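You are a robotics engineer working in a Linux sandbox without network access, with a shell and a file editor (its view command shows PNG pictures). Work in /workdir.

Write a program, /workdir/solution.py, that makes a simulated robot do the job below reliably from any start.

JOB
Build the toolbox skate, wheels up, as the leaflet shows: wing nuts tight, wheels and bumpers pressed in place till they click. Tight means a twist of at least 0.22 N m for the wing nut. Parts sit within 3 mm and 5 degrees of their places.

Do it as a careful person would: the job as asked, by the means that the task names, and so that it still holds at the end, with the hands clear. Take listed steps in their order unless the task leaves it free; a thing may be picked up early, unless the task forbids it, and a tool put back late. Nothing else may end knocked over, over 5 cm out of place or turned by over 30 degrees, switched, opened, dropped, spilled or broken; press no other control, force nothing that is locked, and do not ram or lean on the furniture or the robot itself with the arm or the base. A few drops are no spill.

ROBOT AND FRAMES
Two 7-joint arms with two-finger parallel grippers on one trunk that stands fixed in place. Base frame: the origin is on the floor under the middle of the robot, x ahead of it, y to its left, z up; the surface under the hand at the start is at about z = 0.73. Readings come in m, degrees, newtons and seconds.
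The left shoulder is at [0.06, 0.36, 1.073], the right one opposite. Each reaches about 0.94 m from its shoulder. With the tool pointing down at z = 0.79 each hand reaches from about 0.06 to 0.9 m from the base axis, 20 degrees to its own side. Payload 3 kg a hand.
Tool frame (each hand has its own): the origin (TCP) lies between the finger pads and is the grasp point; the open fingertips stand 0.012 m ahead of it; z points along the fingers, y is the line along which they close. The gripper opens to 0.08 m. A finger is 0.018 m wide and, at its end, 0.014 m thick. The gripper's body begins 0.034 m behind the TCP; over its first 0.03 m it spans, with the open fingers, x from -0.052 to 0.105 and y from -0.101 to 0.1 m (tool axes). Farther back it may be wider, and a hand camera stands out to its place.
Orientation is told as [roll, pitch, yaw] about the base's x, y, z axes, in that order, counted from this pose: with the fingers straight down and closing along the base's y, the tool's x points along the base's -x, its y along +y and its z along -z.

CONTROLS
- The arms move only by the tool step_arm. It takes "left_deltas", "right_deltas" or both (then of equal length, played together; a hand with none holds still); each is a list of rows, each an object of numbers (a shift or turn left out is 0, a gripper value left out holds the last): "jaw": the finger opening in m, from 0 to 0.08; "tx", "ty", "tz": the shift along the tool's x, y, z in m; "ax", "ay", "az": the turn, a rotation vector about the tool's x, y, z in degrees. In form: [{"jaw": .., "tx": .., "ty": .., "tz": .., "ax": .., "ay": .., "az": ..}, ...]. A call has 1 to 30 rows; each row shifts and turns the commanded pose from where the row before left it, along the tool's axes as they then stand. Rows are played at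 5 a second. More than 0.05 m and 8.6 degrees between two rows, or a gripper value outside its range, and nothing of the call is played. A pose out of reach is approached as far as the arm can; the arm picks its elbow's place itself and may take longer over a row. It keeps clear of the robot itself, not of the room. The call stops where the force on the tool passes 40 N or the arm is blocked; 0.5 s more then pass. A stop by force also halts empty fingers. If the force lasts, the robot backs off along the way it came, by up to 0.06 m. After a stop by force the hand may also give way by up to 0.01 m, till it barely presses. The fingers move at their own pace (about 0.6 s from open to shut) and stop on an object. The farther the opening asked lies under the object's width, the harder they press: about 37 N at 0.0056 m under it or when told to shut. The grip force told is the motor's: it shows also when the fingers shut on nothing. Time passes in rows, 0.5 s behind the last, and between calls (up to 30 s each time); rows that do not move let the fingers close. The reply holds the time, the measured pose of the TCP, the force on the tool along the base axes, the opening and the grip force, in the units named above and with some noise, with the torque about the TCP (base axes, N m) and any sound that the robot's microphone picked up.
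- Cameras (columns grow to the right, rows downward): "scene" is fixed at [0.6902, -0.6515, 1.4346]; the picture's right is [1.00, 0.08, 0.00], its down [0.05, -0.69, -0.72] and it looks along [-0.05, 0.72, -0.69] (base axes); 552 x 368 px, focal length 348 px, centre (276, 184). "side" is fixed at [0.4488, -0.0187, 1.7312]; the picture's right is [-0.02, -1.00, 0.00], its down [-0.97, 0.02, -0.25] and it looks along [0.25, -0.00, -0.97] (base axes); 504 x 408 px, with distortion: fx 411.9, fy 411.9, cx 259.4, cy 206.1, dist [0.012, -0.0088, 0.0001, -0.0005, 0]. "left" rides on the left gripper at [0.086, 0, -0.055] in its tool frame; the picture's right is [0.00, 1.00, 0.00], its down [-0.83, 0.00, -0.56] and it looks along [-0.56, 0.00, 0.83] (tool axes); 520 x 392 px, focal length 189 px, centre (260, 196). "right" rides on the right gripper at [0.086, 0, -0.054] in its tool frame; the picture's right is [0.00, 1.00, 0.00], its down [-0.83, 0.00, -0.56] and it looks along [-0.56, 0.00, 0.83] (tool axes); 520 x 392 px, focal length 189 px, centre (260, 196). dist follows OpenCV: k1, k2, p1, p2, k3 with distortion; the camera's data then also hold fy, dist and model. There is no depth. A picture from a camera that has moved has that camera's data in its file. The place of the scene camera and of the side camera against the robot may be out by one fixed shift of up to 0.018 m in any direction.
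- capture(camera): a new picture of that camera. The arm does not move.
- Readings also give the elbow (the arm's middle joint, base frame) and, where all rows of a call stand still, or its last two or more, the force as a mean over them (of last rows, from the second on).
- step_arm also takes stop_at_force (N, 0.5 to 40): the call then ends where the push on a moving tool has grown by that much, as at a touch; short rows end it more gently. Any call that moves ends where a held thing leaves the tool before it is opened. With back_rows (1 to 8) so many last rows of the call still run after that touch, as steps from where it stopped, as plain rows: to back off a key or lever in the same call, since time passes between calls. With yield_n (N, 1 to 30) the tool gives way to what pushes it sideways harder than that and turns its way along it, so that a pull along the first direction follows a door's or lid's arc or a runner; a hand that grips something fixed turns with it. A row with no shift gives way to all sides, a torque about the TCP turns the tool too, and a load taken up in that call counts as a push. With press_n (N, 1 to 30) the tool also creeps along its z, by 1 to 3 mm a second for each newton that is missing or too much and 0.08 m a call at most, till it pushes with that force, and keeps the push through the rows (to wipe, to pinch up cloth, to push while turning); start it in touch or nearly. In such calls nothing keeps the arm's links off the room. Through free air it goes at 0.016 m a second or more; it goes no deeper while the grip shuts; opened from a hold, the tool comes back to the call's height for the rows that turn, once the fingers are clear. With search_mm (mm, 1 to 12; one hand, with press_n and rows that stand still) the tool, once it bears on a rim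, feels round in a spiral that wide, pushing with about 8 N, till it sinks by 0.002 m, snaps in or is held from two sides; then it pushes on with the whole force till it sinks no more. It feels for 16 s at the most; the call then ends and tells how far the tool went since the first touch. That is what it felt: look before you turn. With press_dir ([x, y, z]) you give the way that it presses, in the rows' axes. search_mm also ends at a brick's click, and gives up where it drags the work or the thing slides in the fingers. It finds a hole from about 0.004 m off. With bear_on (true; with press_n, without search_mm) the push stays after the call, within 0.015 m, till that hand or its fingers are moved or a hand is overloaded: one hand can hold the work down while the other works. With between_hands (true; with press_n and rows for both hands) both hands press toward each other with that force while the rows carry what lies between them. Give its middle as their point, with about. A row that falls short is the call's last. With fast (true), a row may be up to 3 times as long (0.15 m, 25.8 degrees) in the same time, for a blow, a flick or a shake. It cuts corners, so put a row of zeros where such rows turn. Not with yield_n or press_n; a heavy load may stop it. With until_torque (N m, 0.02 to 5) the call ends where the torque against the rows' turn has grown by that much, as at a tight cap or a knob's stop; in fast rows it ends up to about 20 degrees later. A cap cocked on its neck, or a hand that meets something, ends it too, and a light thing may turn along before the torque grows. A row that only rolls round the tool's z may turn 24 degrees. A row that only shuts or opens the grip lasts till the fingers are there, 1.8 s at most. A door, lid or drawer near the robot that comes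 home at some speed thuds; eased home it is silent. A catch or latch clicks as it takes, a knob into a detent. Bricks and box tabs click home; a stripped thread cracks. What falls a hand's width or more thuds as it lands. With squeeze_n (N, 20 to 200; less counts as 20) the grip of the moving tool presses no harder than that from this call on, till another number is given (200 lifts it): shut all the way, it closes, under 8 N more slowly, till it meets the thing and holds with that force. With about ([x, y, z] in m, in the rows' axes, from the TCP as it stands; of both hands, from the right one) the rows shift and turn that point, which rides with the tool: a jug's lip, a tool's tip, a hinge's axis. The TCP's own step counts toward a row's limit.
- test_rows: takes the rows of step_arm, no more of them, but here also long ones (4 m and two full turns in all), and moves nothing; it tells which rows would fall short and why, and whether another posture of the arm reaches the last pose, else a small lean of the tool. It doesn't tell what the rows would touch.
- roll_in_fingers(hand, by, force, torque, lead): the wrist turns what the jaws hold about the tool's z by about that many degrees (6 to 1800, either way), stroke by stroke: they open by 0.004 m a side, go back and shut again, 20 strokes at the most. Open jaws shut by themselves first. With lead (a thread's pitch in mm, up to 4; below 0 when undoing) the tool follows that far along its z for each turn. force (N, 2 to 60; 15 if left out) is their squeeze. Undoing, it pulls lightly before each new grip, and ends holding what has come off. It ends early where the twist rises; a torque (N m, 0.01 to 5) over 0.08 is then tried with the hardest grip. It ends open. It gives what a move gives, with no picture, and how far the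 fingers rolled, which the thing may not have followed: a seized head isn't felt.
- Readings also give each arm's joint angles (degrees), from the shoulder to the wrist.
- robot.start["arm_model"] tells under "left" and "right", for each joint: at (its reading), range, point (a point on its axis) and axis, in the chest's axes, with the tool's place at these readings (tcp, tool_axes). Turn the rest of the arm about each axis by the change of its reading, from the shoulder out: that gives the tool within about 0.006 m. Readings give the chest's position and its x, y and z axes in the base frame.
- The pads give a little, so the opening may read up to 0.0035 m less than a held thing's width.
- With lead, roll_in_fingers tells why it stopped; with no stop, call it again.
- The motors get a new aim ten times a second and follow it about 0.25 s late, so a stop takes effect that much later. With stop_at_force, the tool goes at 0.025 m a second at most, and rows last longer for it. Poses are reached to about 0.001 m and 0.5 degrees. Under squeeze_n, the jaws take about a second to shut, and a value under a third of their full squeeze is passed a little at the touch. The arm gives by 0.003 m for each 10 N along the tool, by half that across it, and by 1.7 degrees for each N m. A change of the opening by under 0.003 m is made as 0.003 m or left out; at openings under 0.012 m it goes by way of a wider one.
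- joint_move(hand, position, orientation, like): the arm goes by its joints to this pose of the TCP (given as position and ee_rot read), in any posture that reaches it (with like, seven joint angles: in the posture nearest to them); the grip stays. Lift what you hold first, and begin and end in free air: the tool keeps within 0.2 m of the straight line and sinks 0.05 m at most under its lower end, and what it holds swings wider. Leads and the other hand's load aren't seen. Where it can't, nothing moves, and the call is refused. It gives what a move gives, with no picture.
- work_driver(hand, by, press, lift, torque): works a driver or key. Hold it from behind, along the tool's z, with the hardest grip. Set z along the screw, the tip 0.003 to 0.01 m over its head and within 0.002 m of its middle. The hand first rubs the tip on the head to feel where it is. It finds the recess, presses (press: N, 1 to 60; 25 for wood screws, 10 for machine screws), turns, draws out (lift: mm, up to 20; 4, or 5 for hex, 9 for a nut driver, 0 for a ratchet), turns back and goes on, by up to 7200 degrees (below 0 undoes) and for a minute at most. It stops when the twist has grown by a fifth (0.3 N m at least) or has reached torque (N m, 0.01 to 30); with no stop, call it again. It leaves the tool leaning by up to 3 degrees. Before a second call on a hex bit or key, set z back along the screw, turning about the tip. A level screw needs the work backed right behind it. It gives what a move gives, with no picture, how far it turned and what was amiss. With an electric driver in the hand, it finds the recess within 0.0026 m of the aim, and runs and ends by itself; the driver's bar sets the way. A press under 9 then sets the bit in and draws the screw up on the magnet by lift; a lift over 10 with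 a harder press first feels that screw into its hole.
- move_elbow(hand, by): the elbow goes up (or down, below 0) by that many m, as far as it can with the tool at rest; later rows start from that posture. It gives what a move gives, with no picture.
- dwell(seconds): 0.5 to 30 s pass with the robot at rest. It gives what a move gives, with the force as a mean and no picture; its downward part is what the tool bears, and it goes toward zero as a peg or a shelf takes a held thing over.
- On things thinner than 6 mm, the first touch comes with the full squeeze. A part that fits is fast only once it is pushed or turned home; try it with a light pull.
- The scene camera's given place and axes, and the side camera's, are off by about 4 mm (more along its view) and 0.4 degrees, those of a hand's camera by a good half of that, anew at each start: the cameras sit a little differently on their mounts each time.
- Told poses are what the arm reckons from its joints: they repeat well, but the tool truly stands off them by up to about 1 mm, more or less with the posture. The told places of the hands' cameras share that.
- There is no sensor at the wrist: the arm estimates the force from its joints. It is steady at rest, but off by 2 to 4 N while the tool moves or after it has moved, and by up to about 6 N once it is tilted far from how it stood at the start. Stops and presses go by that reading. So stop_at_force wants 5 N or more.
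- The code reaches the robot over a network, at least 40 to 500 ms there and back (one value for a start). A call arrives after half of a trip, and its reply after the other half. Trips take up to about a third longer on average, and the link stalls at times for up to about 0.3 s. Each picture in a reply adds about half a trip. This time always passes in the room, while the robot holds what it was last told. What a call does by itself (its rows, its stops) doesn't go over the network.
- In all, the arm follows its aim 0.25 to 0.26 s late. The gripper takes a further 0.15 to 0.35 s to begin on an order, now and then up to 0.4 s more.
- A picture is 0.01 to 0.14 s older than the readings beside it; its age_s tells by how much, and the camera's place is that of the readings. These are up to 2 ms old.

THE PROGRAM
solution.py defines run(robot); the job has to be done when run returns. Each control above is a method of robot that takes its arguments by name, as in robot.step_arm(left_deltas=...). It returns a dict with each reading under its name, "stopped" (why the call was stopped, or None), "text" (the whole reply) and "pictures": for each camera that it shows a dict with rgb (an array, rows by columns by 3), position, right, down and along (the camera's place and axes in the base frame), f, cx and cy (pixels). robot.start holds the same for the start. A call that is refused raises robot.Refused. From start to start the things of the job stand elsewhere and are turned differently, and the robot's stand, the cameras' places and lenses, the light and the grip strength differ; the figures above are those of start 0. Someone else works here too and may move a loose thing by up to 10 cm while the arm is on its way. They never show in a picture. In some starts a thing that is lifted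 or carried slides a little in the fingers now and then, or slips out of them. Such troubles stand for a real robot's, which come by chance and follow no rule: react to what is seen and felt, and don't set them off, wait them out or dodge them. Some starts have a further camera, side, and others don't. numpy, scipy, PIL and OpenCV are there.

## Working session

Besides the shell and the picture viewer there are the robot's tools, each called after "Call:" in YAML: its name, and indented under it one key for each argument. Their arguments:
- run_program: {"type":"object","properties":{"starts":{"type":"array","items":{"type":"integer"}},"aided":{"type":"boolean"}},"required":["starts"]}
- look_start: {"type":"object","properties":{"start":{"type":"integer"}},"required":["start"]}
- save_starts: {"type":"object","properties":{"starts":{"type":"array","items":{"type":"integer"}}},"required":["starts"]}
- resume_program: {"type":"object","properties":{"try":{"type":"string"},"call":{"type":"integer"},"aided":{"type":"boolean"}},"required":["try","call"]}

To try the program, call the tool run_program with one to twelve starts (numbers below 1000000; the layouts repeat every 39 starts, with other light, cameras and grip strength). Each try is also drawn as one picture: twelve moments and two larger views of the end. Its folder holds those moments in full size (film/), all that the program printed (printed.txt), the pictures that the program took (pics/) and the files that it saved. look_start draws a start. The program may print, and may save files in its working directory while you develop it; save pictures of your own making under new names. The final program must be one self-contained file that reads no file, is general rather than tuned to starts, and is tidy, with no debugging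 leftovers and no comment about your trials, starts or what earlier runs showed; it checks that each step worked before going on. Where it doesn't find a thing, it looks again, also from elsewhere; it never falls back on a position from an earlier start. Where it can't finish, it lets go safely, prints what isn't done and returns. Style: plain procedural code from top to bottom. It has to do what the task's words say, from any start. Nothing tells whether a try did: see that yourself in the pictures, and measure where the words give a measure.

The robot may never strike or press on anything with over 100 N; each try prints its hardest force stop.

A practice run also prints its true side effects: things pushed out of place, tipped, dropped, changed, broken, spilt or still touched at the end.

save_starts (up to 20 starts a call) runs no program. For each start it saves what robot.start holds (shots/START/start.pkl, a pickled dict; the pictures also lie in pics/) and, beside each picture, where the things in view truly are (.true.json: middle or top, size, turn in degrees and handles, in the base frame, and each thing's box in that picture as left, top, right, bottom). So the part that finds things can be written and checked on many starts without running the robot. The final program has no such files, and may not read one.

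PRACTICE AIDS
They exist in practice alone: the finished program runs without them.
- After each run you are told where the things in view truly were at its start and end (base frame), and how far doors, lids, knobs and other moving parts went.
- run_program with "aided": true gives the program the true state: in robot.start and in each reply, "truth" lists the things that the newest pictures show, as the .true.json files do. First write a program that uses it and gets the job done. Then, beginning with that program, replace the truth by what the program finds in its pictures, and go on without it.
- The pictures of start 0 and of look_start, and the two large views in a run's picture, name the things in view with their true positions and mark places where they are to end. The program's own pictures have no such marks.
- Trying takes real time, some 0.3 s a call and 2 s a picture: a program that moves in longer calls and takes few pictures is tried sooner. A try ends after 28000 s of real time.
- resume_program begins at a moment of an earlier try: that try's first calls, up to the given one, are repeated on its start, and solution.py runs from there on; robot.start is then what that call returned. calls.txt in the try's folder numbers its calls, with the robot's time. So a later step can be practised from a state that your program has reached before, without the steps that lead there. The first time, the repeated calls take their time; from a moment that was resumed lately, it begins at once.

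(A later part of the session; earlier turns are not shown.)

```bash
cd /workdir && cat runs/011_start5/notes.txt | cut -c1-190
```

```text
1 5s unwind [-14.1 -6.9 -25.6 140.4 -4.3 45.8 -26.7]
2 6s unwound [-38.9 -6.2 -0.8 140.6 -0.3 45.4 -29.6]
19 40s PLAN fork right 2 0 1.22 [0.385 0.130 0.752]
20 64s unwind [-107.4 -15.9 67.2 139.6 19.7 48.3 -44.3]
21 67s unwound [-39.9 -6.2 0.1 140.5 0.1 45.7 -29.9]
22 72s elbow -27.01 [17.9 41.1 36.7 113.1 -38.7 39.0 82.3]
23 74s elbow -6.09 [45.0 33.6 9.1 115.1 -9.4 32.2 63.6] [-0.8 -0.7 -2.9]
24 74s refind fork 0.83 [2.2 1.0 -0.1] 0.34
27 80s grip fork 36.10 44.40 [0.3 0.4 -0.3]
29 84s in hand fork 0.86 [0.5 -0.7 -0.7 -0.1 -0.0 0.1] 0.88 [0.6 -0.7 -0.8 -0.1 0.1 0.1]
29 84s deck [0.9 0.4] [1.4 0.5 -0.1]
31 89s fork over 0.95
33 91s deck [0.9 0.5] [1.2 0.4 0.0]
33 91s seat fork 0.80 [-0.4 0.1 0.9] 0.47
33 91s PLAN fork left 0 13 1.78 [0.619 0.349 0.752]
36 102s refind fork 0.78 [0.2 -1.4 0.2] 0.28
38 108s grip fork 36.10 44.50 [0.7 0.0 0.4]
40 111s in hand fork 0.72 [0.1 0.3 0.1 -0.0 -0.7 -0.0] 0.73 [0.9 0.3 -0.7 -0.0 -0.3 0.0]
40 111s deck [0.7 0.5] [0.1 0.5 0.4]
43 117s fork over 0.00
45 120s deck [0.8 0.5] [0.1 -0.1 0.2]
45 120s seat fork 0.72 [-0.2 0.6 1.5] 0.35
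45 120s PLAN fork left 3 1 2.20 [0.475 0.342 0.752]
47 124s refind fork 0.84 [1.2 -1.0 0.0] 0.21
49 130s grip fork 36.10 43.80 [-0.5 0.0 -0.7]
51 136s in hand fork 0.91 [0.5 0.3 -1.6 0.0 -0.4 -0.1] 0.93 [0.7 0.3 -2.2 0.0 -0.3 -0.1]
51 136s deck [0.9 0.4] [0.0 0.0 0.4]
53 141s fork over 1.00
55 143s deck [0.9 0.4] [0.0 0.1 0.2]
55 143s seat fork 0.81 [-0.7 -0.4 1.2] 0.42
55 143s PLAN fork left 1 2 2.75 [0.833 0.424 0.752]
57 150s refind fork 0.59 [-0.9 -1.3 0.1] 0.16
60 156s grip fork 36.10 44.10 [-0.0 -0.3 -0.8]
63 165s in hand fork 0.34 [0.2 0.2 -1.1 -0.0 -0.4 -0.0] 0.36 [0.7 0.2 -1.7 -0.1 0.3 -0.1]
63 165s deck [1.0 0.3] [-0.2 0.2 0.8]
65 170s fork over -0.70
67 172s deck [0.9 0.4] [-0.4 -0.1 0.7]
67 172s seat fork 0.74 [-0.1 -0.3 1.3] 0.31
67 172s PLAN wing nut right 1 0 2.34 [0.713 -0.236 0.739]
70 184s refind wing nut 0.00 [-4.6 -8.9 -0.0] 13.50
70 184s FAILED the wing nut is not where it was seen
74 191s spot wing nut [0.723 -0.305 0.739] 0.69
74 191s PLAN wing nut right 1 0 1.79 [0.722 -0.306 0.739]
76 198s refind wing nut 0.82 [0.2 0.1 0.0] 0.54
78 202s grip wing nut 16.00 43.80 [0.0 0.1 0.0]
79 208s elbow -25.36 [5.7 50.2 28.5 95.7 -33.3 42.5 -114.5]
80 209s elbow -11.73 [18.7 46.4 13.5 96.4 -16.2 39.2 -124.3] [-0.3 0.6 -0.5]
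81 209s in hand wing nut 0.76 [-0.7 -0.6 -0.3 -0.0 -0.1 0.3] 0.79 [0.5 -0.6 -1.2 -0.0 0.7 0.2]
81 209s deck [0.8 0.5] [0.3 0.0 -0.1]
83 213s nut over 8.67
84 218s nut turned None 8.07 [-2.1 -2.1 4.0]
85 220s nut pulled 0.10 [5.2 1.0 -11.4]
88 229s stroke 0 7.38 -0.10 -0.14 14.60 [4.8 -2.8 0.6] None
90 236s stroke 1 6.75 -0.04 0.10 14.60 [6.1 -2.5 0.4] None
92 245s stroke 2 6.13 -0.20 -0.17 14.60 [4.3 -1.4 0.3] None
94 252s stroke 3 5.50 0.04 -0.19 14.60 [5.8 -0.8 0.4] None
96 260s stroke 4 4.88 -0.06 -0.12 14.60 [6.5 -1.2 -0.7] None
98 269s stroke 5 4.25 -0.24 -0.13 14.60 [-1.1 -0.4 0.7] stopped in row 8 (right hand): the torque grew by the amount asked; th
99 270s tight 0.28 160.20
100 272s tight 0.11 151.20
101 274s tight 0.10 142.40
102 275s tight 0.12 133.30
103 277s tight 0.25 124.40
104 278s tight 0.30 115.10
106 285s stroke 6 3.63 0.06 -0.11 14.60 [-4.1 -0.7 0.4] None
108 291s stroke 7 3.00 -0.24 -0.12 14.60 [-1.5 0.4 -1.6] stopped in row 4 (right hand): the torque grew by the amount asked; th
109 293s tight 0.20 -83.80
110 294s tight 0.29 -92.40
111 296s tight 0.45 -101.80
112 298s tight 0.20 -110.60
113 299s tight 0.29 -119.80
114 301s tight 0.39 -128.70
115 302s stroke 8 3.00 0.15 -0.03 14.60 [-4.9 1.4 2.3] None
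117 310s stroke 9 2.38 -0.12 -0.13 14.60 [-2.5 3.1 0.6] None
119 320s stroke 10 1.75 0.13 0.00 14.60 [0.6 0.9 1.5] None
121 327s stroke 11 1.13 -0.13 0.10 14.60 [1.5 0.1 1.7] stopped in row 5 (right hand): the torque grew by the amount asked; th
122 329s tight 0.20 -64.20
123 330s tight 0.15 -73.20
124 332s tight 0.29 -82.00
125 333s tight 0.13 -91.20
126 335s tight 0.06 -100.10
127 336s tight 0.14 -108.90
128 339s stroke 12 1.13 0.01 0.23 14.60 [-3.3 1.0 0.7] None
130 347s stroke 13 0.50 -0.12 0.09 14.60 [0.6 1.1 1.2] stopped in row 7 (right hand): the torque grew by the amount asked; th
131 348s tight 0.50 -91.40
133 351s deck [0.9 0.4] [1.0 -0.6 -0.2]
133 351s seat wing nut 0.00 [-1.4 -0.8 -1.9] 1.34
133 351s PLAN wing nut right 0 0 2.34 [0.753 -0.355 0.739]
135 357s refind wing nut 0.81 [-0.0 -0.3 0.0] 0.50
138 362s grip wing nut 16.00 44.20 [0.6 0.6 0.4]
141 370s in hand wing nut 0.74 [0.1 -0.6 -0.2 -0.0 -0.0 0.5] 0.75 [0.8 -0.6 -0.7 -0.0 0.3 0.5]
141 370s deck [0.8 0.4] [0.3 0.8 -0.4]
143 374s nut over 9.24
144 379s nut turned None 8.34 [0.7 -4.3 5.9]
145 381s nut pulled 0.10 [5.8 -1.3 -7.7]
151 393s stroke 0 7.38 -0.08 0.00 16.00 [1.0 2.6 -2.6] None
153 401s stroke 1 6.75 -0.15 0.07 16.00 [0.7 2.5 0.3] stopped in row 6 (right hand): the torque grew by the amount asked; th
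154 402s tight 0.04 -110.30
155 404s tight -0.07 -119.30
156 406s tight -0.11 -128.40
157 407s tight 0.10 -137.30
158 409s tight 0.01 -146.30
159 410s tight 0.01 -155.30
161 418s stroke 2 6.13 -0.10 -0.04 16.00 [2.7 0.8 -0.1] None
163 426s stroke 3 5.50 0.00 -0.06 16.00 [-0.8 1.5 -1.1] None
165 434s stroke 4 4.88 -0.16 -0.02 16.00 [0.2 2.5 0.8] stopped in row 7 (right hand): the torque grew by the amount asked; th
166 436s tight 0.12 -129.00
167 437s tight -0.05 -137.80
168 439s tight 0.02 -146.80
169 440s tight -0.15 -155.70
170 442s tight 0.12 -164.70
171 443s tight 0.08 -173.90
173 452s stroke 5 4.25 0.19 -0.17 16.00 [0.8 2.3 -2.2] None
175 460s stroke 6 3.63 -0.12 0.03 16.00 [1.3 0.8 0.7] None
177 468s stroke 7 3.00 -0.02 -0.03 15.70 [1.2 1.2 0.8] None
179 476s stroke 8 2.38 -0.19 -0.06 16.00 [-1.5 0.7 0.3] None
181 485s stroke 9 1.75 -0.05 0.05 16.00 [3.1 0.2 -0.5] None
183 494s stroke 10 1.13 -0.05 -0.15 16.00 [-2.2 -1.3 3.0] None
185 501s stroke 11 0.50 -0.15 -0.05 15.40 [1.6 1.1 1.5] stopped in row 5 (right hand): the torque grew by the amount asked; th
186 503s tight 0.59 -72.30
188 505s deck [1.0 0.2] [1.1 0.3 -0.1]
188 505s seat wing nut 0.42 [-0.1 0.0 0.5] 8.80
188 505s PLAN wing nut right 2 0 2.77 [0.621 -0.335 0.739]
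190 511s refind wing nut 0.77 [-0.1 -0.2 0.0] 1.69
193 517s grip wing nut 16.00 43.90 [-0.6 0.5 0.1]
195 525s elbow -27.10 [15.8 50.8 30.2 95.2 -34.0 43.8 -118.0]
196 526s elbow -11.71 [30.2 46.0 13.6 96.9 -15.3 38.9 -128.3] [0.9 -1.1 1.4]
197 526s in hand wing nut 0.71 [-0.6 -0.6 -0.2 -0.0 -0.2 1.7] 0.71 [0.7 -0.5 -1.1 0.0 0.6 1.7]
197 526s deck [1.0 0.2] [1.4 0.4 -0.1]
201 532s nut over 11.08
202 538s search [-0.1 -0.2 8.3] 1, 1.0731] chest axes: [[1.0, 0.0, 0.0], [0.0, 1.0, 0.0], [0.0, 0.0, 1
203 543s nut turned None 7.68 [-1.9 -2.9 5.5]
204 544s nut pulled 0.10 [1.3 -1.4 -14.2]
209 555s stroke 0 7.05 -0.11 0.07 16.00 [0.1 1.8 -0.4] None
211 562s stroke 1 6.43 -0.07 0.12 16.00 [-1.0 0.5 -0.3] None
213 571s stroke 2 5.80 0.02 0.05 16.00 [0.2 1.7 0.8] None
215 578s stroke 3 5.18 0.03 -0.05 16.00 [0.1 0.0 -1.5] None
217 587s stroke 4 4.55 0.01 -0.07 16.00 [-1.0 0.0 -1.1] None
219 595s stroke 5 3.93 -0.10 -0.06 16.00 [0.1 0.6 0.6] None
221 602s stroke 6 3.30 -0.28 0.09 16.00 [0.2 1.2 1.3] stopped in row 3 (right hand): the torque grew by the amount asked; th
222 604s tight 0.21 -55.90
223 605s tight 0.19 -65.20
224 607s tight 0.24 -74.30
225 608s tight 0.23 -83.10
226 610s tight 0.14 -92.20
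227 611s tight 0.24 -101.00
228 614s stroke 7 3.30 -0.04 -0.05 16.00 [1.7 -0.8 -0.3] None
230 622s stroke 8 2.68 0.10 -0.04 16.00 [-1.3 1.0 -1.5] None
232 630s stroke 9 2.05 -0.05 -0.03 16.00 [2.2 1.4 -2.9] None
234 639s stroke 10 1.43 -0.01 -0.26 16.00 [3.2 0.4 2.0] None
236 648s stroke 11 0.80 -0.04 0.01 16.00 [2.6 -0.8 1.8] None
238 655s stroke 12 0.18 -0.11 -0.18 15.10 [-2.2 0.2 -0.6] stopped in row 6 (right hand): the torque grew by the amount asked; th
239 657s tight 0.08 -62.70
240 658s tight 0.25 -71.50
241 660s tight 0.59 -80.20
243 662s deck [1.0 0.3] [1.3 -0.2 -0.1]
243 662s seat wing nut 0.50 [-0.3 0.2 0.4] 8.82
243 662s PLAN wing nut right None 31 6.95 [0.766 -0.140 0.739]
245 668s refind wing nut 0.79 [-0.5 -0.6 0.0] 0.06
247 673s grip wing nut 15.10 44.30 [-0.3 0.2 -0.0]
250 681s in hand wing nut 0.37 [-1.9 -0.5 -0.2 0.0 -0.1 1.3] 0.39 [-1.6 -0.7 -0.6 0.0 -0.6 1.7]
252 685s set down wing nut 0.17
253 687s PLAN wing nut right 3 0 2.49 [0.410 0.077 0.739]
255 689s refind wing nut 0.56 [-0.2 -0.7 0.0] 9.32
258 695s grip wing nut 15.70 44.20 [-0.3 -0.3 -0.6]
260 698s in hand wing nut 0.41 [-1.3 0.7 -0.1 0.0 -0.0 -2.6] 0.52 [0.0 0.5 -1.7 0.0 0.0 -5.1]
260 698s deck [0.9 0.2] [1.1 -0.9 0.0]
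264 704s nut over 9.42
265 709s nut turned None 8.62 [-2.4 0.7 5.0]
266 711s nut pulled 0.10 [4.0 6.4 -11.0]
269 719s stroke 0 7.38 0.01 -0.03 14.60 [-1.2 4.0 -0.4] None
271 727s stroke 1 6.75 0.06 -0.08 14.60 [-1.4 4.8 -2.0] None
273 735s stroke 2 6.13 -0.23 -0.06 14.60 [-2.9 3.5 -0.3] None
275 743s stroke 3 5.50 0.03 -0.05 14.60 [-3.8 2.1 0.5] None
277 750s stroke 4 4.88 0.11 -0.12 14.60 [-3.8 2.0 0.1] None
279 759s stroke 5 4.25 -0.12 -0.07 14.60 [-3.6 2.2 0.1] None
281 766s stroke 6 3.63 0.10 -0.06 14.60 [-1.6 3.4 -1.1] None
283 773s stroke 7 3.00 0.11 0.02 14.60 [-2.9 2.0 -1.0] None
285 781s stroke 8 2.38 -0.10 -0.11 14.60 [1.4 -0.3 -2.6] None
287 790s stroke 9 1.75 -0.13 0.03 14.60 [-2.4 -0.3 0.2] None
289 802s stroke 10 1.13 -0.23 -0.01 14.60 [0.4 1.3 1.0] stopped in row 15 (right hand): the torque grew by the amount asked; t
290 804s tight 0.18 158.10
291 805s tight 0.20 149.00
292 807s tight 0.43 140.30
293 808s tight 0.29 131.20
294 810s tight 0.51 122.40
296 812s deck [0.9 0.4] [1.3 -1.4 -0.1]
296 812s seat wing nut 0.42 [-0.2 -0.9 1.0] 1.70
296 812s PLAN wheel left 0 22 1.80 [0.737 0.145 0.757]
297 820s unwind [33.1 -18.8 -72.5 139.3 -23.5 49.1 -12.8]
298 823s unwound [-38.9 -6.2 -0.9 140.4 -0.4 45.8 -29.3]
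300 827s refind wheel 0.60 [-3.2 0.8 0.2] 1.67
303 834s grip wheel 48.20 44.30 [-0.4 0.6 -0.5]
305 838s in hand wheel 0.46 [-2.2 0.2 -0.1 -0.0 -0.2 -0.0] 0.81 [2.7 0.2 -5.3 0.0 -2.4 -0.0]
305 838s deck [0.9 0.3] [-0.7 -2.3 0.0]
307 840s in hand wheel 0.81 [0.1 0.0 -0.0 0.0 -0.0 -0.0] 0.81 [0.1 0.0 -0.1 0.0 -0.1 -0.1]
307 840s deck [0.9 0.3] [-0.5 -2.4 0.1]
308 844s wheel over 1.38
309 846s press 22 1.88 snap [-0.7 -1.2 0.7]
311 848s deck [0.9 0.4] [-0.8 -2.2 0.1]
311 848s seat wheel 0.68 [-0.1 0.5 1.0] 1.41
311 848s PLAN wheel left 1 22 1.59 [0.737 0.074 0.756]
313 854s refind wheel 0.62 [-3.2 2.5 0.1] 2.29
316 861s grip wheel 48.20 43.70 [0.1 -0.6 -0.2]
318 865s in hand wheel 0.48 [-1.2 0.4 -0.1 0.0 -0.1 0.0] 0.79 [3.8 0.2 -5.5 0.0 -2.0 -0.0]
318 865s deck [0.9 0.3] [-0.7 -2.1 0.1]
320 867s in hand wheel 0.81 [0.1 0.0 -0.0 0.0 0.0 -0.0] 0.82 [-0.0 0.0 0.0 0.0 0.1 -0.1]
320 867s deck [0.9 0.3] [-0.8 -2.2 0.1]
321 871s wheel over 1.43
322 873s press 22 1.93 snap [-1.1 1.2 0.6]
324 876s deck [0.9 0.3] [-0.9 -2.1 0.2]
324 876s seat wheel 0.70 [-0.3 -0.6 1.1] 0.98
324 876s PLAN wheel left None 14 9.08 [0.747 0.271 0.751]
326 892s refind wheel 0.89 [-0.7 -0.2 0.2] 8.13
328 898s grip wheel 48.40 43.80 [0.3 0.3 0.7]
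330 910s elbow 40.28 [13.7 57.8 44.7 94.3 -39.3 85.9 -164.7]
331 911s elbow 9.73 [40.2 45.8 12.1 96.5 -14.4 76.3 -180.0] [-0.4 -0.5 -2.3]
332 911s in hand wheel 0.82 [-0.5 0.3 -0.2 -0.0 -0.1 -0.0] 0.82 [-0.4 0.3 -0.2 -0.0 -0.2 -0.0]
334 915s set down wheel 0.83
335 918s PLAN wheel left 3 22 2.09 [0.410 -0.038 0.755]
337 925s refind wheel 0.93 [-3.2 -3.1 -0.3] 4.48
340 932s grip wheel 48.40 43.80 [0.7 0.7 0.0]
342 937s in hand wheel 0.62 [0.8 0.2 -0.5 0.0 0.2 0.0] 0.81 [0.6 0.2 -0.8 0.0 4.0 0.1]
342 937s deck [0.9 0.3] [-1.1 -2.6 0.2]
344 938s in hand wheel 0.77 [0.1 0.0 -0.1 0.0 -0.1 0.0] 0.78 [0.1 0.1 -0.1 0.0 -0.3 0.0]
344 938s deck [0.9 0.3] [-1.2 -2.4 0.1]
345 942s wheel over 1.32
346 945s press 22 1.82 snap [1.8 -0.4 1.3]
348 947s deck [0.9 0.3] [-1.0 -2.6 0.1]
348 947s seat wheel 0.67 [-0.4 -0.2 1.0] 0.25
348 947s PLAN wheel left None 9 11.83 [0.736 -0.074 0.757]
350 963s elbow -50.17 [64.3 72.5 -44.4 65.1 15.1 43.0 69.6]
351 965s elbow -14.53 [45.9 63.1 -13.8 64.5 -25.9 44.7 87.8] [-0.3 -0.0 1.1]
352 965s refind wheel 0.86 [-2.3 -0.5 0.3] 3.28
354 971s grip wheel 48.20 43.70 [-0.2 0.1 -0.1]
357 979s in hand wheel 0.87 [-0.2 0.2 0.1 -0.1 -0.1 0.1] 0.87 [-0.3 0.2 0.2 -0.2 -0.2 0.1]
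359 983s set down wheel 0.20
360 985s PLAN wheel left 2 21 2.17 [0.410 0.020 0.755]
362 988s refind wheel 0.91 [1.8 -0.9 -0.2] 4.44
364 994s grip wheel 48.20 43.90 [-0.5 -0.0 -0.3]
366 998s in hand wheel 0.49 [0.8 0.3 -0.0 0.0 0.2 -0.0] 0.86 [1.3 0.3 -1.3 0.0 4.5 -0.1]
366 998s deck [0.8 0.4] [0.3 -2.0 -0.1]
368 1000s in hand wheel 0.84 [0.1 0.0 -0.1 0.0 -0.2 -0.1] 0.85 [0.1 0.0 -0.1 0.0 -0.3 -0.1]
368 1000s deck [0.8 0.4] [-0.2 -2.1 -0.0]
369 1003s wheel over 12.33
372 1005s in hand wheel 0.85 [0.1 0.0 0.1 0.0 0.6 -0.0] 0.85 [-0.0 0.0 0.2 0.0 1.3 -0.1]
372 1005s deck [0.8 0.4] [-1.3 -2.4 0.3]
375 1012s wheel over 1.20
376 1014s press 22 1.50 snap [1.4 -0.2 -0.1]
378 1016s deck [0.7 0.5] [0.3 -2.1 -0.3]
378 1016s seat wheel 0.74 [-1.3 0.3 2.5] 0.94
378 1016s PLAN bumper left 0 1 0.50 [0.387 -0.215 0.737]
380 1024s refind bumper 0.61 [-1.5 -0.0 0.0] 7.86
382 1029s grip bumper 32.50 37.50 [0.4 -0.2 0.0]
383 1030s FAILED stopped in row 1 (left hand): the held thing left the tool; the comman
385 1037s in hand bumper 0.50 [0.1 0.2 0.0 0.0 -0.0 0.0] 0.81 [-7.9 0.3 4.8 0.0 0.1 0.0]
387 1042s set down bumper -5.16
388 1044s PLAN bumper left 0 1 0.42 [0.410 0.020 0.737]
390 1050s refind bumper 0.68 [-6.9 3.5 0.0] 3.99
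393 1056s grip bumper 31.60 37.00 [-0.5 0.2 -1.1]
394 1057s FAILED stopped in row 1 (left hand): the held thing left the tool; the comman
396 1062s in hand bumper 0.47 [-1.9 0.1 -0.2 0.0 -0.0 0.0] 0.84 [-8.3 0.2 3.3 -0.0 -0.0 -0.0]
398 1067s set down bumper -5.05
399 1069s PLAN bumper left 0 1 0.87 [0.556 -0.246 0.737]
400 1079s elbow 37.48 [28.9 67.5 36.0 64.8 -45.1 53.0 -139.4]
401 1081s elbow 1.37 [50.2 60.4 1.3 67.2 -5.3 45.1 -155.4] [1.4 -0.3 -0.7]
402 1081s refind bumper 0.70 [-3.6 1.0 -0.0] 4.31
405 1087s grip bumper 32.50 3.20 [0.6 -0.2 -0.2]
407 1098s elbow -31.94 [52.4 48.2 -40.2 108.0 57.8 44.2 66.7]
408 1100s elbow -6.69 [23.6 38.4 -8.9 111.2 26.5 31.0 84.0] [-1.4 -0.2 -0.4]
409 1100s in hand bumper 0.47 [-0.2 0.2 0.0 0.0 -0.0 0.0] 0.76 [-2.3 0.1 2.4 -0.0 0.8 -0.0]
409 1100s deck [0.9 0.2] [-0.8 -2.3 -0.1]
411 1101s in hand bumper 0.73 [0.0 0.0 -0.0 -0.0 0.0 -0.0] 0.73 [-0.1 0.0 0.0 -0.0 0.0 -0.0]
411 1101s deck [0.9 0.2] [-0.6 -2.2 -0.0]
413 1106s bumper over 0.49
415 1110s press 22 0.19  [2.8 -1.1 1.3]
416 1113s press 31 -1.11  [1.1 -0.5 3.0]
418 1116s deck [1.0 0.2] [-0.4 -3.1 0.5]
418 1116s seat bumper 0.50 [-0.1 2.0 2.1] 0.16
418 1116s PLAN bumper right 1 1 1.89 [0.622 -0.222 0.737]
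419 1124s unwind [-8.4 -7.4 -31.6 140.6 -5.0 45.8 -26.2]
420 1126s unwound [-35.3 -6.1 -4.6 140.3 -0.3 45.8 -29.6]
422 1130s refind bumper 0.64 [-0.1 -0.3 0.0] 11.76
424 1135s grip bumper 31.90 8.30 [-0.2 -0.0 -0.4]
426 1139s in hand bumper 0.53 [-0.6 -0.6 -0.0 0.0 -0.1 0.0] 0.61 [-6.9 -0.7 3.1 -0.0 -0.1 -0.0]
426 1139s deck [0.9 0.2] [0.8 -1.8 0.1]
428 1141s in hand bumper 0.57 [0.1 -0.1 -0.0 -0.0 -0.0 -0.0] 0.63 [-1.3 -0.1 0.9 -0.0 -4.5 -0.0]
428 1141s deck [0.9 0.2] [0.7 -1.8 0.1]
431 1147s bumper over 7.58
432 1164s search [4.0 -4.3 -3.0] 31] chest axes: [[1.0, 0.0, 0.0001], [0.0, 1.0, 0.0], [-0.0001, 0.0, 1
434 1167s press 22 -4.62 snap [-0.4 -0.5 3.8]
436 1170s deck [0.9 0.2] [0.9 -1.9 0.1]
436 1170s seat bumper 0.75 [-0.0 0.0 0.4] 0.60
436 1170s PLAN bumper right 2 2 3.03 [0.846 -0.267 0.737]
438 1178s refind bumper 0.64 [0.5 -1.0 0.0] 4.05
441 1184s grip bumper 33.00 4.00 [-0.5 0.5 -0.5]
444 1195s in hand bumper 0.41 [-1.8 -0.4 -0.2 0.0 -0.3 -0.0] 0.78 [-6.0 -0.7 1.8 0.0 0.4 -0.0]
444 1195s deck [0.8 0.4] [0.7 -1.8 -0.2]
446 1197s in hand bumper 0.78 [-0.3 -0.0 0.2 0.0 -0.0 -0.0] 0.78 [-1.1 -0.1 0.7 0.0 -0.4 -0.0]
446 1197s deck [0.8 0.4] [0.5 -1.6 -0.3]
449 1203s bumper over -0.59
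451 1207s press 22 -0.69  [0.8 1.0 -0.4]
452 1210s press 31 -0.89  [0.5 1.2 0.5]
454 1212s deck [0.8 0.4] [1.0 0.7 -0.0]
454 1212s seat bumper 0.52 [0.4 -0.7 1.2] 0.16
454 1212s PLAN bumper left 3 3 4.22 [0.410 0.020 0.737]
455 1221s unwind [7.1 -8.1 -46.8 140.1 -7.7 45.8 -24.2]
456 1223s unwound [-37.6 -6.1 -2.2 140.4 -0.5 45.6 -29.5]
458 1228s refind bumper 0.71 [-6.4 3.0 0.0] 7.97
461 1234s grip bumper 33.30 4.70 [0.3 0.6 -0.3]
462 1238s elbow 27.15 [25.2 56.0 29.8 82.2 -39.4 65.2 -21.2]
463 1240s elbow 10.79 [38.4 51.7 11.9 83.3 -23.1 60.0 -28.8] [0.0 0.0 0.1]
464 1240s in hand bumper 0.65 [-2.4 0.3 -0.0 -0.0 0.1 -0.0] 0.76 [-2.8 0.3 0.8 -0.0 2.3 -0.0]
464 1240s deck [1.0 0.2] [-0.2 -2.2 0.6]
466 1244s bumper over 1.86
468 1248s press 22 1.26  [1.8 -1.4 -0.8]
469 1251s press 31 0.46  [2.2 -1.4 -1.5]
471 1253s deck [1.0 0.2] [-0.4 -1.8 0.4]
471 1253s seat bumper 0.38 [-0.0 -0.4 0.4] 0.10
472 1259s unwind [-12.6 -6.9 -27.1 140.2 -4.5 46.2 -26.5]
473 1261s unwound [-38.6 -6.1 -1.1 140.3 -0.4 45.9 -29.6]
```

View /workdir/runs/011_start5/film.png

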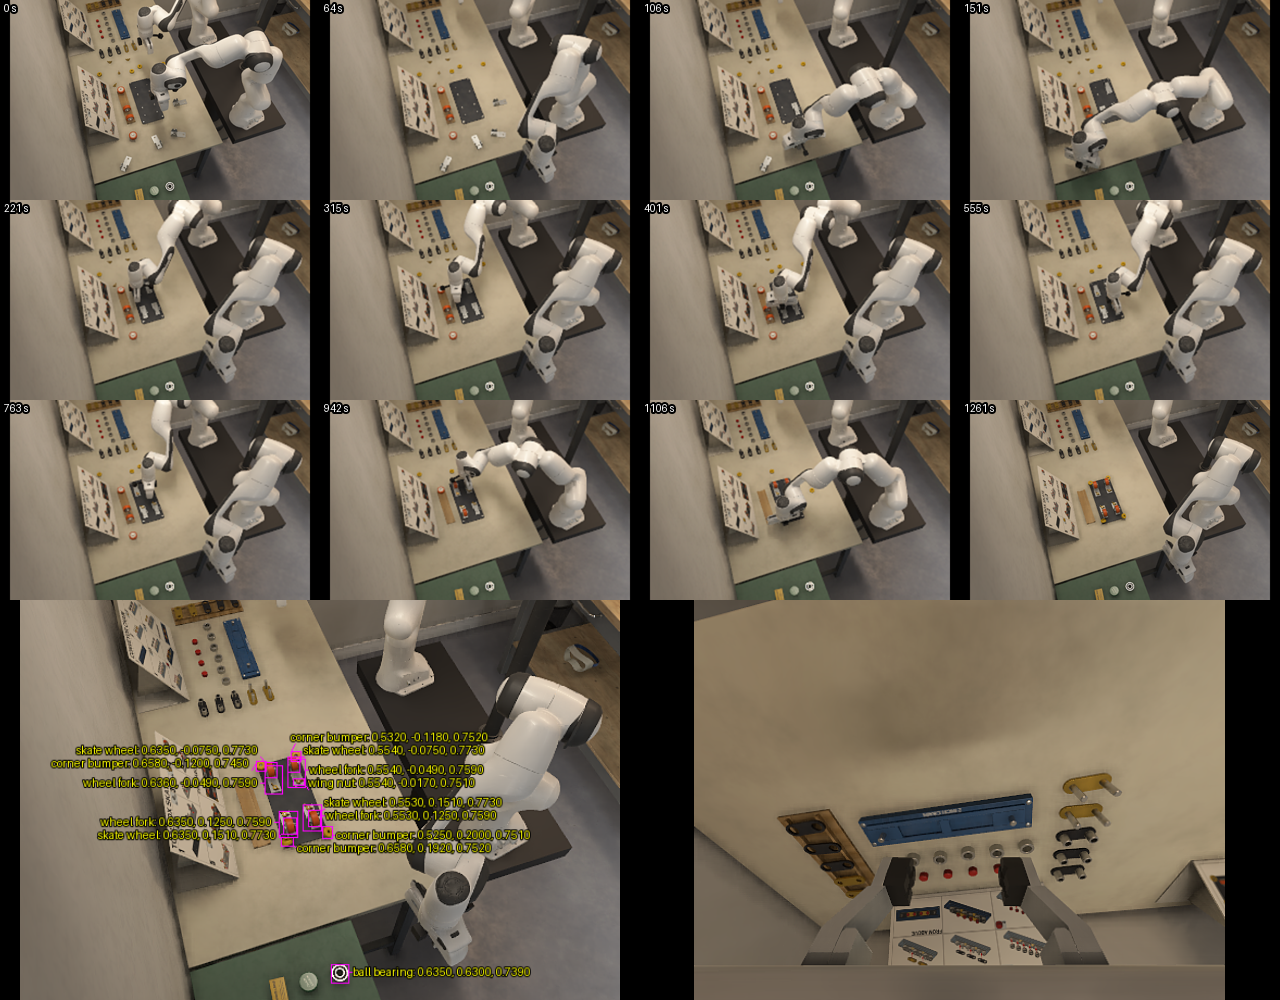

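```bash
cd /workdir && cat runs/011_start2/notes.txt | cut -c1-170 | head -120; cat w/dev.py; cat w/lg.py
```

```text
18 35s PLAN fork left 0 13 0.80 [0.781 0.194 0.751]
20 61s refind fork 0.76 [-0.4 0.1 -0.2] 0.19
22 65s grip fork 36.00 35.90 [0.1 -0.8 0.1]
24 69s in hand fork 0.82 [-0.6 0.4 0.5 -0.0 -0.4 0.0] 0.82 [-0.9 0.4 0.7 0.0 -0.5 0.0]
24 69s deck [0.8 0.7] [-0.6 -0.5 -0.7]
28 75s fork over 0.45
30 77s deck [0.8 0.8] [-0.7 0.2 -0.7]
30 77s seat fork 0.72 [-0.4 -0.4 0.8] 0.34
30 77s PLAN fork left 2 16 2.27 [0.461 0.327 0.751]
32 82s refind fork 0.72 [-0.0 0.6 -0.0] 0.09
34 87s grip fork 36.00 35.80 [0.0 -0.1 0.4]
36 92s in hand fork 0.71 [-0.4 0.4 -0.0 0.1 -0.4 0.0] 0.71 [-0.9 0.4 0.5 0.1 -0.8 0.0]
36 92s deck [0.9 0.4] [-0.4 0.6 -0.5]
39 97s fork over 0.61
41 99s deck [0.9 0.4] [-0.5 0.3 -0.7]
41 99s seat fork 0.75 [-0.4 0.3 0.6] 0.20
41 99s PLAN fork left 3 18 5.30 [0.792 0.351 0.751]
43 104s refind fork 0.67 [-0.3 0.8 -0.1] 0.10
45 108s grip fork 36.00 35.90 [0.8 -0.0 0.7]
48 118s in hand fork 0.76 [0.2 0.5 0.1 -0.0 -0.1 0.2] 0.77 [-0.1 0.5 0.3 -0.0 -0.4 0.2]
48 118s deck [0.9 0.4] [-0.6 -0.4 -0.5]
50 123s fork over 1.14
52 125s deck [0.9 0.4] [-0.8 -0.7 -0.7]
52 125s seat fork 0.78 [0.3 -0.2 0.6] 0.31
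52 125s LOOK
66 154s elbow -26.37 [-30.5 31.2 51.8 117.4 -34.2 47.5 -43.4]
67 156s elbow -6.30 [3.2 20.6 16.0 119.0 -8.7 41.4 -60.1] [0.7 -0.1 0.5]
70 160s spot fork [0.928 0.312 0.738] 0.54
72 174s elbow 27.54 [-9.9 69.3 24.2 53.7 -29.0 47.7 -66.1]
73 176s elbow 27.47 [-9.9 69.4 24.2 53.8 -29.0 47.6 -66.0] [-0.1 -0.8 -0.4]
78 182s tumbled 0.68 0.15 [921.4 292.7 751.4] 95.08
78 182s LOOK
87 204s unwind [-90.0 -8.7 50.2 140.0 9.1 46.2 -36.7]
88 206s unwound [-40.0 -6.2 0.3 140.5 -0.2 45.6 -29.4]
95 219s elbow -32.40 [-41.2 31.5 73.5 126.6 -39.8 51.1 -127.9]
96 220s elbow -12.87 [-20.5 15.1 50.9 128.5 -16.7 43.1 -143.4] [-0.7 0.0 0.9]
97 220s spot fork [0.895 0.265 0.738] 0.51
98 232s unwind [-69.6 -7.3 29.7 140.6 5.0 45.7 -33.5]
99 233s unwound [-39.9 -6.1 0.1 140.5 -0.1 45.5 -29.8]
105 244s tumbled 0.61 0.61 [920.9 295.7 750.8] 0.27
105 244s LOOK
121 279s elbow -25.08 [-36.1 25.1 67.5 127.4 -32.0 47.4 -132.8]
122 281s elbow -2.35 [17.5 10.0 12.7 128.8 -3.2 41.6 -152.7] [-0.6 1.1 -0.3]
123 281s spot fork [0.898 0.265 0.738] 0.52
130 302s tumbled 0.43 0.45 [921.6 295.4 753.1] 2.47
130 302s spot fork [0.928 0.312 0.738] 0.52
135 316s elbow 38.36 [-14.5 72.2 34.4 52.5 -40.4 50.4 -182.3]
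136 318s elbow 21.92 [-7.4 68.5 19.3 53.7 -22.9 46.8 -187.8] [0.6 -0.9 0.7]
137 318s tumbled 0.66 0.21 [919.5 289.2 750.6] 5.17
137 318s LOOK
154 355s spot fork [0.925 0.312 0.738] 0.50
155 366s unwind [-68.7 -7.0 28.8 140.4 4.9 46.0 -33.3]
156 368s unwound [-44.3 -6.1 4.5 140.4 0.7 45.7 -30.3]
162 379s tumbled 0.69 0.15 [921.5 292.3 751.9] 92.45
162 379s LOOK
178 413s elbow -25.27 [-36.3 25.1 67.8 127.4 -32.2 47.4 -132.6]
179 416s elbow -0.98 [24.8 9.7 5.4 129.0 -1.2 41.4 -154.0] [-0.8 0.5 0.1]
180 416s spot fork [0.925 0.312 0.738] 0.53
182 430s elbow 30.02 [-11.6 69.3 26.9 55.1 -32.7 47.6 -64.6]
183 432s elbow 23.08 [-8.2 67.7 20.4 55.7 -25.0 46.0 -67.2] [0.0 0.0 -0.4]
188 438s tumbled 0.67 0.13 [923.4 286.1 747.8] 111.31
188 438s LOOK
197 460s unwind [-66.5 -7.1 26.4 140.9 4.8 45.9 -33.5]
198 462s unwound [-40.7 -6.0 0.8 140.2 0.4 46.0 -30.1]
206 475s spot fork [0.900 0.267 0.738] 0.53
213 499s tumbled 0.61 0.61 [920.7 295.7 750.8] 0.26
213 499s LOOK
227 530s elbow -29.78 [-34.1 33.4 55.7 117.3 -37.2 48.6 -41.8]
228 532s elbow -14.32 [-14.1 23.6 33.8 118.8 -18.9 42.8 -53.4] [-0.4 -0.3 0.3]
231 536s spot fork [0.928 0.312 0.738] 0.53
232 547s unwind [-86.1 -9.5 46.1 140.4 9.4 46.7 -36.5]
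233 549s unwound [-39.4 -6.2 -0.4 140.4 -0.2 45.8 -29.8]
234 553s elbow 27.80 [-10.2 69.2 24.7 54.2 -29.4 47.3 -65.9]
235 554s elbow 19.06 [-6.1 67.6 16.6 54.8 -19.8 45.7 -69.2] [-0.3 -0.3 -0.2]
240 561s tumbled 0.68 0.15 [921.6 292.8 751.4] 94.66
240 561s LOOK
256 595s elbow -25.22 [-36.6 25.1 67.9 127.4 -31.9 47.0 -132.9]
257 597s elbow -3.19 [14.0 10.1 16.1 128.7 -3.9 41.7 -152.3] [0.6 0.5 1.2]
258 597s spot fork [0.928 0.315 0.738] 0.51
260 612s elbow 30.58 [-11.4 70.3 26.8 53.0 -32.1 48.3 -65.2]
261 613s elbow 22.89 [-8.1 68.9 20.3 53.5 -24.4 46.9 -67.7] [1.2 2.1 -0.7]
266 620s tumbled 0.67 0.16 [934.0 300.9 755.7] 19.67
266 620s LOOK
275 642s unwind [-66.9 -6.6 27.1 140.1 3.8 46.1 -32.7]
276 644s unwound [-39.2 -6.3 -0.5 140.6 -0.2 45.5 -29.7]
284 656s spot fork [0.928 0.312 0.738] 0.55
285 667s unwind [-79.8 -7.6 39.7 140.5 7.3 45.7 -35.1]
286 669s unwound [-42.7 -6.4 2.9 140.7 0.5 45.3 -30.0]
292 680s tumbled 0.68 0.12 [916.6 295.8 755.0] 7.14
292 680s LOOK
308 714s elbow -25.07 [-35.7 25.0 67.2 127.1 -31.9 47.7 -132.4]
309 716s elbow -3.78 [10.8 10.5 19.4 128.7 -5.2 41.9 -150.8] [-0.2 0.5 -0.5]
310 716s spot fork [0.928 0.315 0.738] 0.52
312 731s elbow 29.63 [-11.2 69.6 26.5 54.0 -31.2 47.9 -65.8]
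313 732s elbow 21.32 [-7.4 67.9 18.9 54.6 -22.3 46.3 -68.8] [0.1 -0.6 1.2]
318 739s tumbled 0.69 0.15 [924.3 295.7 752.8] 97.24
318 739s LOOK
335 774s spot fork [0.895 0.265 0.738] 0.51
336 785s unwind [-87.6 -9.4 47.5 140.7 10.2 46.1 -37.5]
337 788s unwound [-39.5 -6.2 -0.2 140.4 -0.1 45.8 -29.8]
338 791s elbow 29.15 [-12.4 62.6 28.1 68.6 -34.9 42.0 -37.3]
339 793s elbow 11.32 [-0.8 58.8 10.5 69.9 -13.0 38.0 -47.2] [0.1 -1.2 2.3]
344 799s tumbled 0.59 0.59 [920.8 295.9 750.8] 0.26
344 799s LOOK
360 835s elbow -25.08 [-36.0 25.0 67.3 127.5 -32.4 46.8 -132.4]
361 837s elbow -2.73 [15.5 10.0 14.6 129.1 -3.7 41.1 -152.2] [0.1 0.4 -0.6]
362 837s spot fork [0.898 0.267 0.738] 0.51
369 858s tumbled 0.65 0.44 [921.2 295.8 753.3] 4.58
369 858s LOOK
386 892s spot fork [0.928 0.312 0.738] 0.53
387 901s unwind [-79.9 -8.6 39.9 140.5 7.5 46.5 -35.1]
388 903s unwound [-39.9 -6.0 0.1 140.4 -0.2 45.8 -29.8]
389 907s elbow 30.06 [-11.0 70.7 26.6 52.4 -31.7 48.5 -65.3]
390 908s elbow 20.96 [-7.0 69.0 18.5 53.0 -22.1 46.8 -68.5] [1.6 3.0 -2.3]
395 915s tumbled 0.68 0.15 [921.9 297.2 751.7] 90.01
395 915s LOOK
412 949s spot fork [0.900 0.267 0.738] 0.54
413 959s unwind [-146.2 19.7 106.9 139.4 -25.2 49.7 -10.9]
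414 963s unwound [-43.1 -6.2 3.4 140.5 0.1 45.6 -29.9]
415 967s elbow 31.31 [-12.9 64.6 29.6 65.6 -36.7 43.8 -37.5]
import glob,pickle,json,time,sys,os
os.environ['OMP_NUM_THREADS']='1';os.environ['OPENBLAS_NUM_THREADS']='1'
exec(''.join(open(f).read() for f in sorted(glob.glob('/workdir/src/[a-y]_*.py'))))
cv2.setNumThreads(1)
np.set_printoptions(suppress=True,linewidth=170,precision=4)
NAME={'fork':'wheel fork','wing nut':'wing nut','wheel':'skate wheel','bumper':'corner bumper'}
def tool_of(r,h): return frame(r[h+"_position"],*r[h+"_ee_rot"])@DOWN
def init(d):
    state.clear();state.update({'mount':{h:inv(tool_of(d,h))@told_camera(d['pictures'][h]) for h in HANDS},'mount error':{h:np.eye(4) for h in HANDS},'calibrated':set(),'table colour':{},'mounted':{k:[] for k in KINDS},'leaflet':None,'tray':None})
def truth(s):
    out=[]
    for f in glob.glob(f'/workdir/shots/{s%39}/pics/*.true.json'):
        for t in json.load(open(f))['things']:
            if not any(o['centre']==t['centre'] for o in out): out.append(t)
    return out
def draw(view,rgb,things,sc=2):
    im=cv2.resize(rgb,None,fx=sc,fy=sc,interpolation=cv2.INTER_CUBIC)
    m=cv2.resize(view['clear'].astype(np.uint8),None,fx=sc,fy=sc,interpolation=0);im[cv2.Canny(m*255,50,100)>0]=(255,0,255)
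    for k,p in things:
        for a in (outline(view,k,p)[1]+.5)*sc-.5:
            if abs(a).max()<1e4: cv2.circle(im,(int(round(a[0])),int(round(a[1]))),1 if sc>2 else 0,(0,255,0) if k!='bumper' else (0,0,255),-1)
    return im
def sheet(ims,cols,f='m.png'):
    ims=list(ims)
    while len(ims)%cols: ims.append(ims[0]*0)
    cv2.imwrite('/workdir/w/'+f,np.vstack([np.hstack(ims[i:i+cols]) for i in range(0,len(ims),cols)])[...,::-1])
class FakeRobot:
    def __init__(s,d): s.start=d
def shot(s): return pickle.load(open(f'/workdir/shots/{s}/start.pkl','rb'))
def readlog(d):
    out=[];f=open(f'/workdir/runs/{d}/log.pkl','rb')
    while True:
        try: e=pickle.load(f)
        except Exception: break
        for p in e[3].get('pictures',{}).values(): p['rgb']=cv2.imdecode(p['rgb'],1)
        out.append(e)
    return out
def survey_views(d,n=8):
    L=readlog(d);vs=begin(FakeRobot(L[0][3]))
    for v in vs: v['rgb']=L[0][3]['pictures'][v['hand']]['rgb']
    state['deck']=find_deck(vs)
    for e in [e for e in L if e[1]=='capture'][:n]:
        h=e[2]['camera'];vs.append(make_view(e[3]['pictures'][h],h,.08));vs[-1]['rgb']=e[3]['pictures'][h]['rgb']
    for h in HANDS[::-1]:
        own=[v for v in vs if v['hand']==h];calibrate(own);learn_table_colour(own)
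    for v in vs: add_colours(v)
    return vs,L
def compare(k,parts,tr):
    T=[t for t in tr if t['name']==NAME[k]];o=[]
    for sc,P in parts:
        m=middle_of(k,P);t=min(T,key=lambda t:norm(m-t['centre']));e=(m-t['centre'])*1000
        a={'fork':(yaw_of(P)-t['yaw']-90+180)%360-180,'wing nut':(yaw_of(P)-t['yaw']+90)%180-90,'bumper':0,'wheel':np.degrees(np.arccos(abs(P[2,2])))-abs(90-t['tilt'])}[k]
        o.append('%.2f'%sc+('(%.0f %.0f %.0f %.0f°)'%(*e,a) if norm(e)<15 else '[x %.2f %.2f]'%tuple(m[:2])))
    return ' '.join(o)
import zlib
def load_state(L,n):
    e=[e for e in L if e[1]=='note' and e[0]<=n][-1];st=pickle.loads(zlib.decompress(e[2]))
    begin(FakeRobot(L[0][3]));state.update(st);state['reply']=[e for e in L if e[0]<=n and 'left_position' in e[3]][-1][3]
def view_at(L,n):
    e=[e for e in L if e[0]==n and e[1]=='capture'][0];h=e[2]['camera'];r=[x for x in L if x[0]<n and 'left_position' in x[3]][-1][3]
    v=make_view(e[3]['pictures'][h],h,r[h+'_gripper_width']);v['rgb']=e[3]['pictures'][h]['rgb']
    if h in state['table colour']: add_colours(v)
    return v
def crop(v,things,point,half=60,sc=3,colour=None):
    im=draw(v,v['rgb'],things,sc) if things is not None else cv2.resize(v['rgb'],None,fx=sc,fy=sc,interpolation=cv2.INTER_CUBIC)
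    if colour: im[cv2.Canny(cv2.resize(v['colour'][colour].astype(np.uint8)*255,None,fx=sc,fy=sc,interpolation=0),50,100)>0]=(255,0,0)
    c=np.clip(project(v,np.array(point)),0,(519,391)).astype(int)*sc;im=cv2.copyMakeBorder(im,*[half*sc]*4,0)
    return im[c[1]:c[1]+2*half*sc,c[0]:c[0]+2*half*sc]
exec(open('dev.py').read())
run=sys.argv[1];a,b=int(sys.argv[2]),int(sys.argv[3])
L=readlog(run)
for n,name,k,r in L:
    if not a<=n<=b or name in('note',): continue
    if name=='capture': print(n,'capture',k['camera'],r.get('time_s'));continue
    if name=='start': continue
    h='left' if ('left_deltas' in k or k.get('hand')=='left') else 'right'
    rows=k.get(h+'_deltas',[])
    o={x:y for x,y in k.items() if 'deltas' not in x}
    j=[round(x['jaw'],4) for x in rows if 'jaw' in x]
    print(n,'%.1f'%r['time_s'],name[:4],h[0],len(rows),j or '',o or '',np.array(r[h+'_position']),np.round(r[h+'_ee_rot']),'F',np.round(r[h+'_force']),'T',np.round(r[h+'_torque'],2),'w',r[h+'_gripper_width'],r[h+'_finger_force'],'J',np.round(r[h+'_joint angles']).astype(int) if len(sys.argv)>4 else '',(r['stopped'] or '')[:90],r.get('heard') or '')
```

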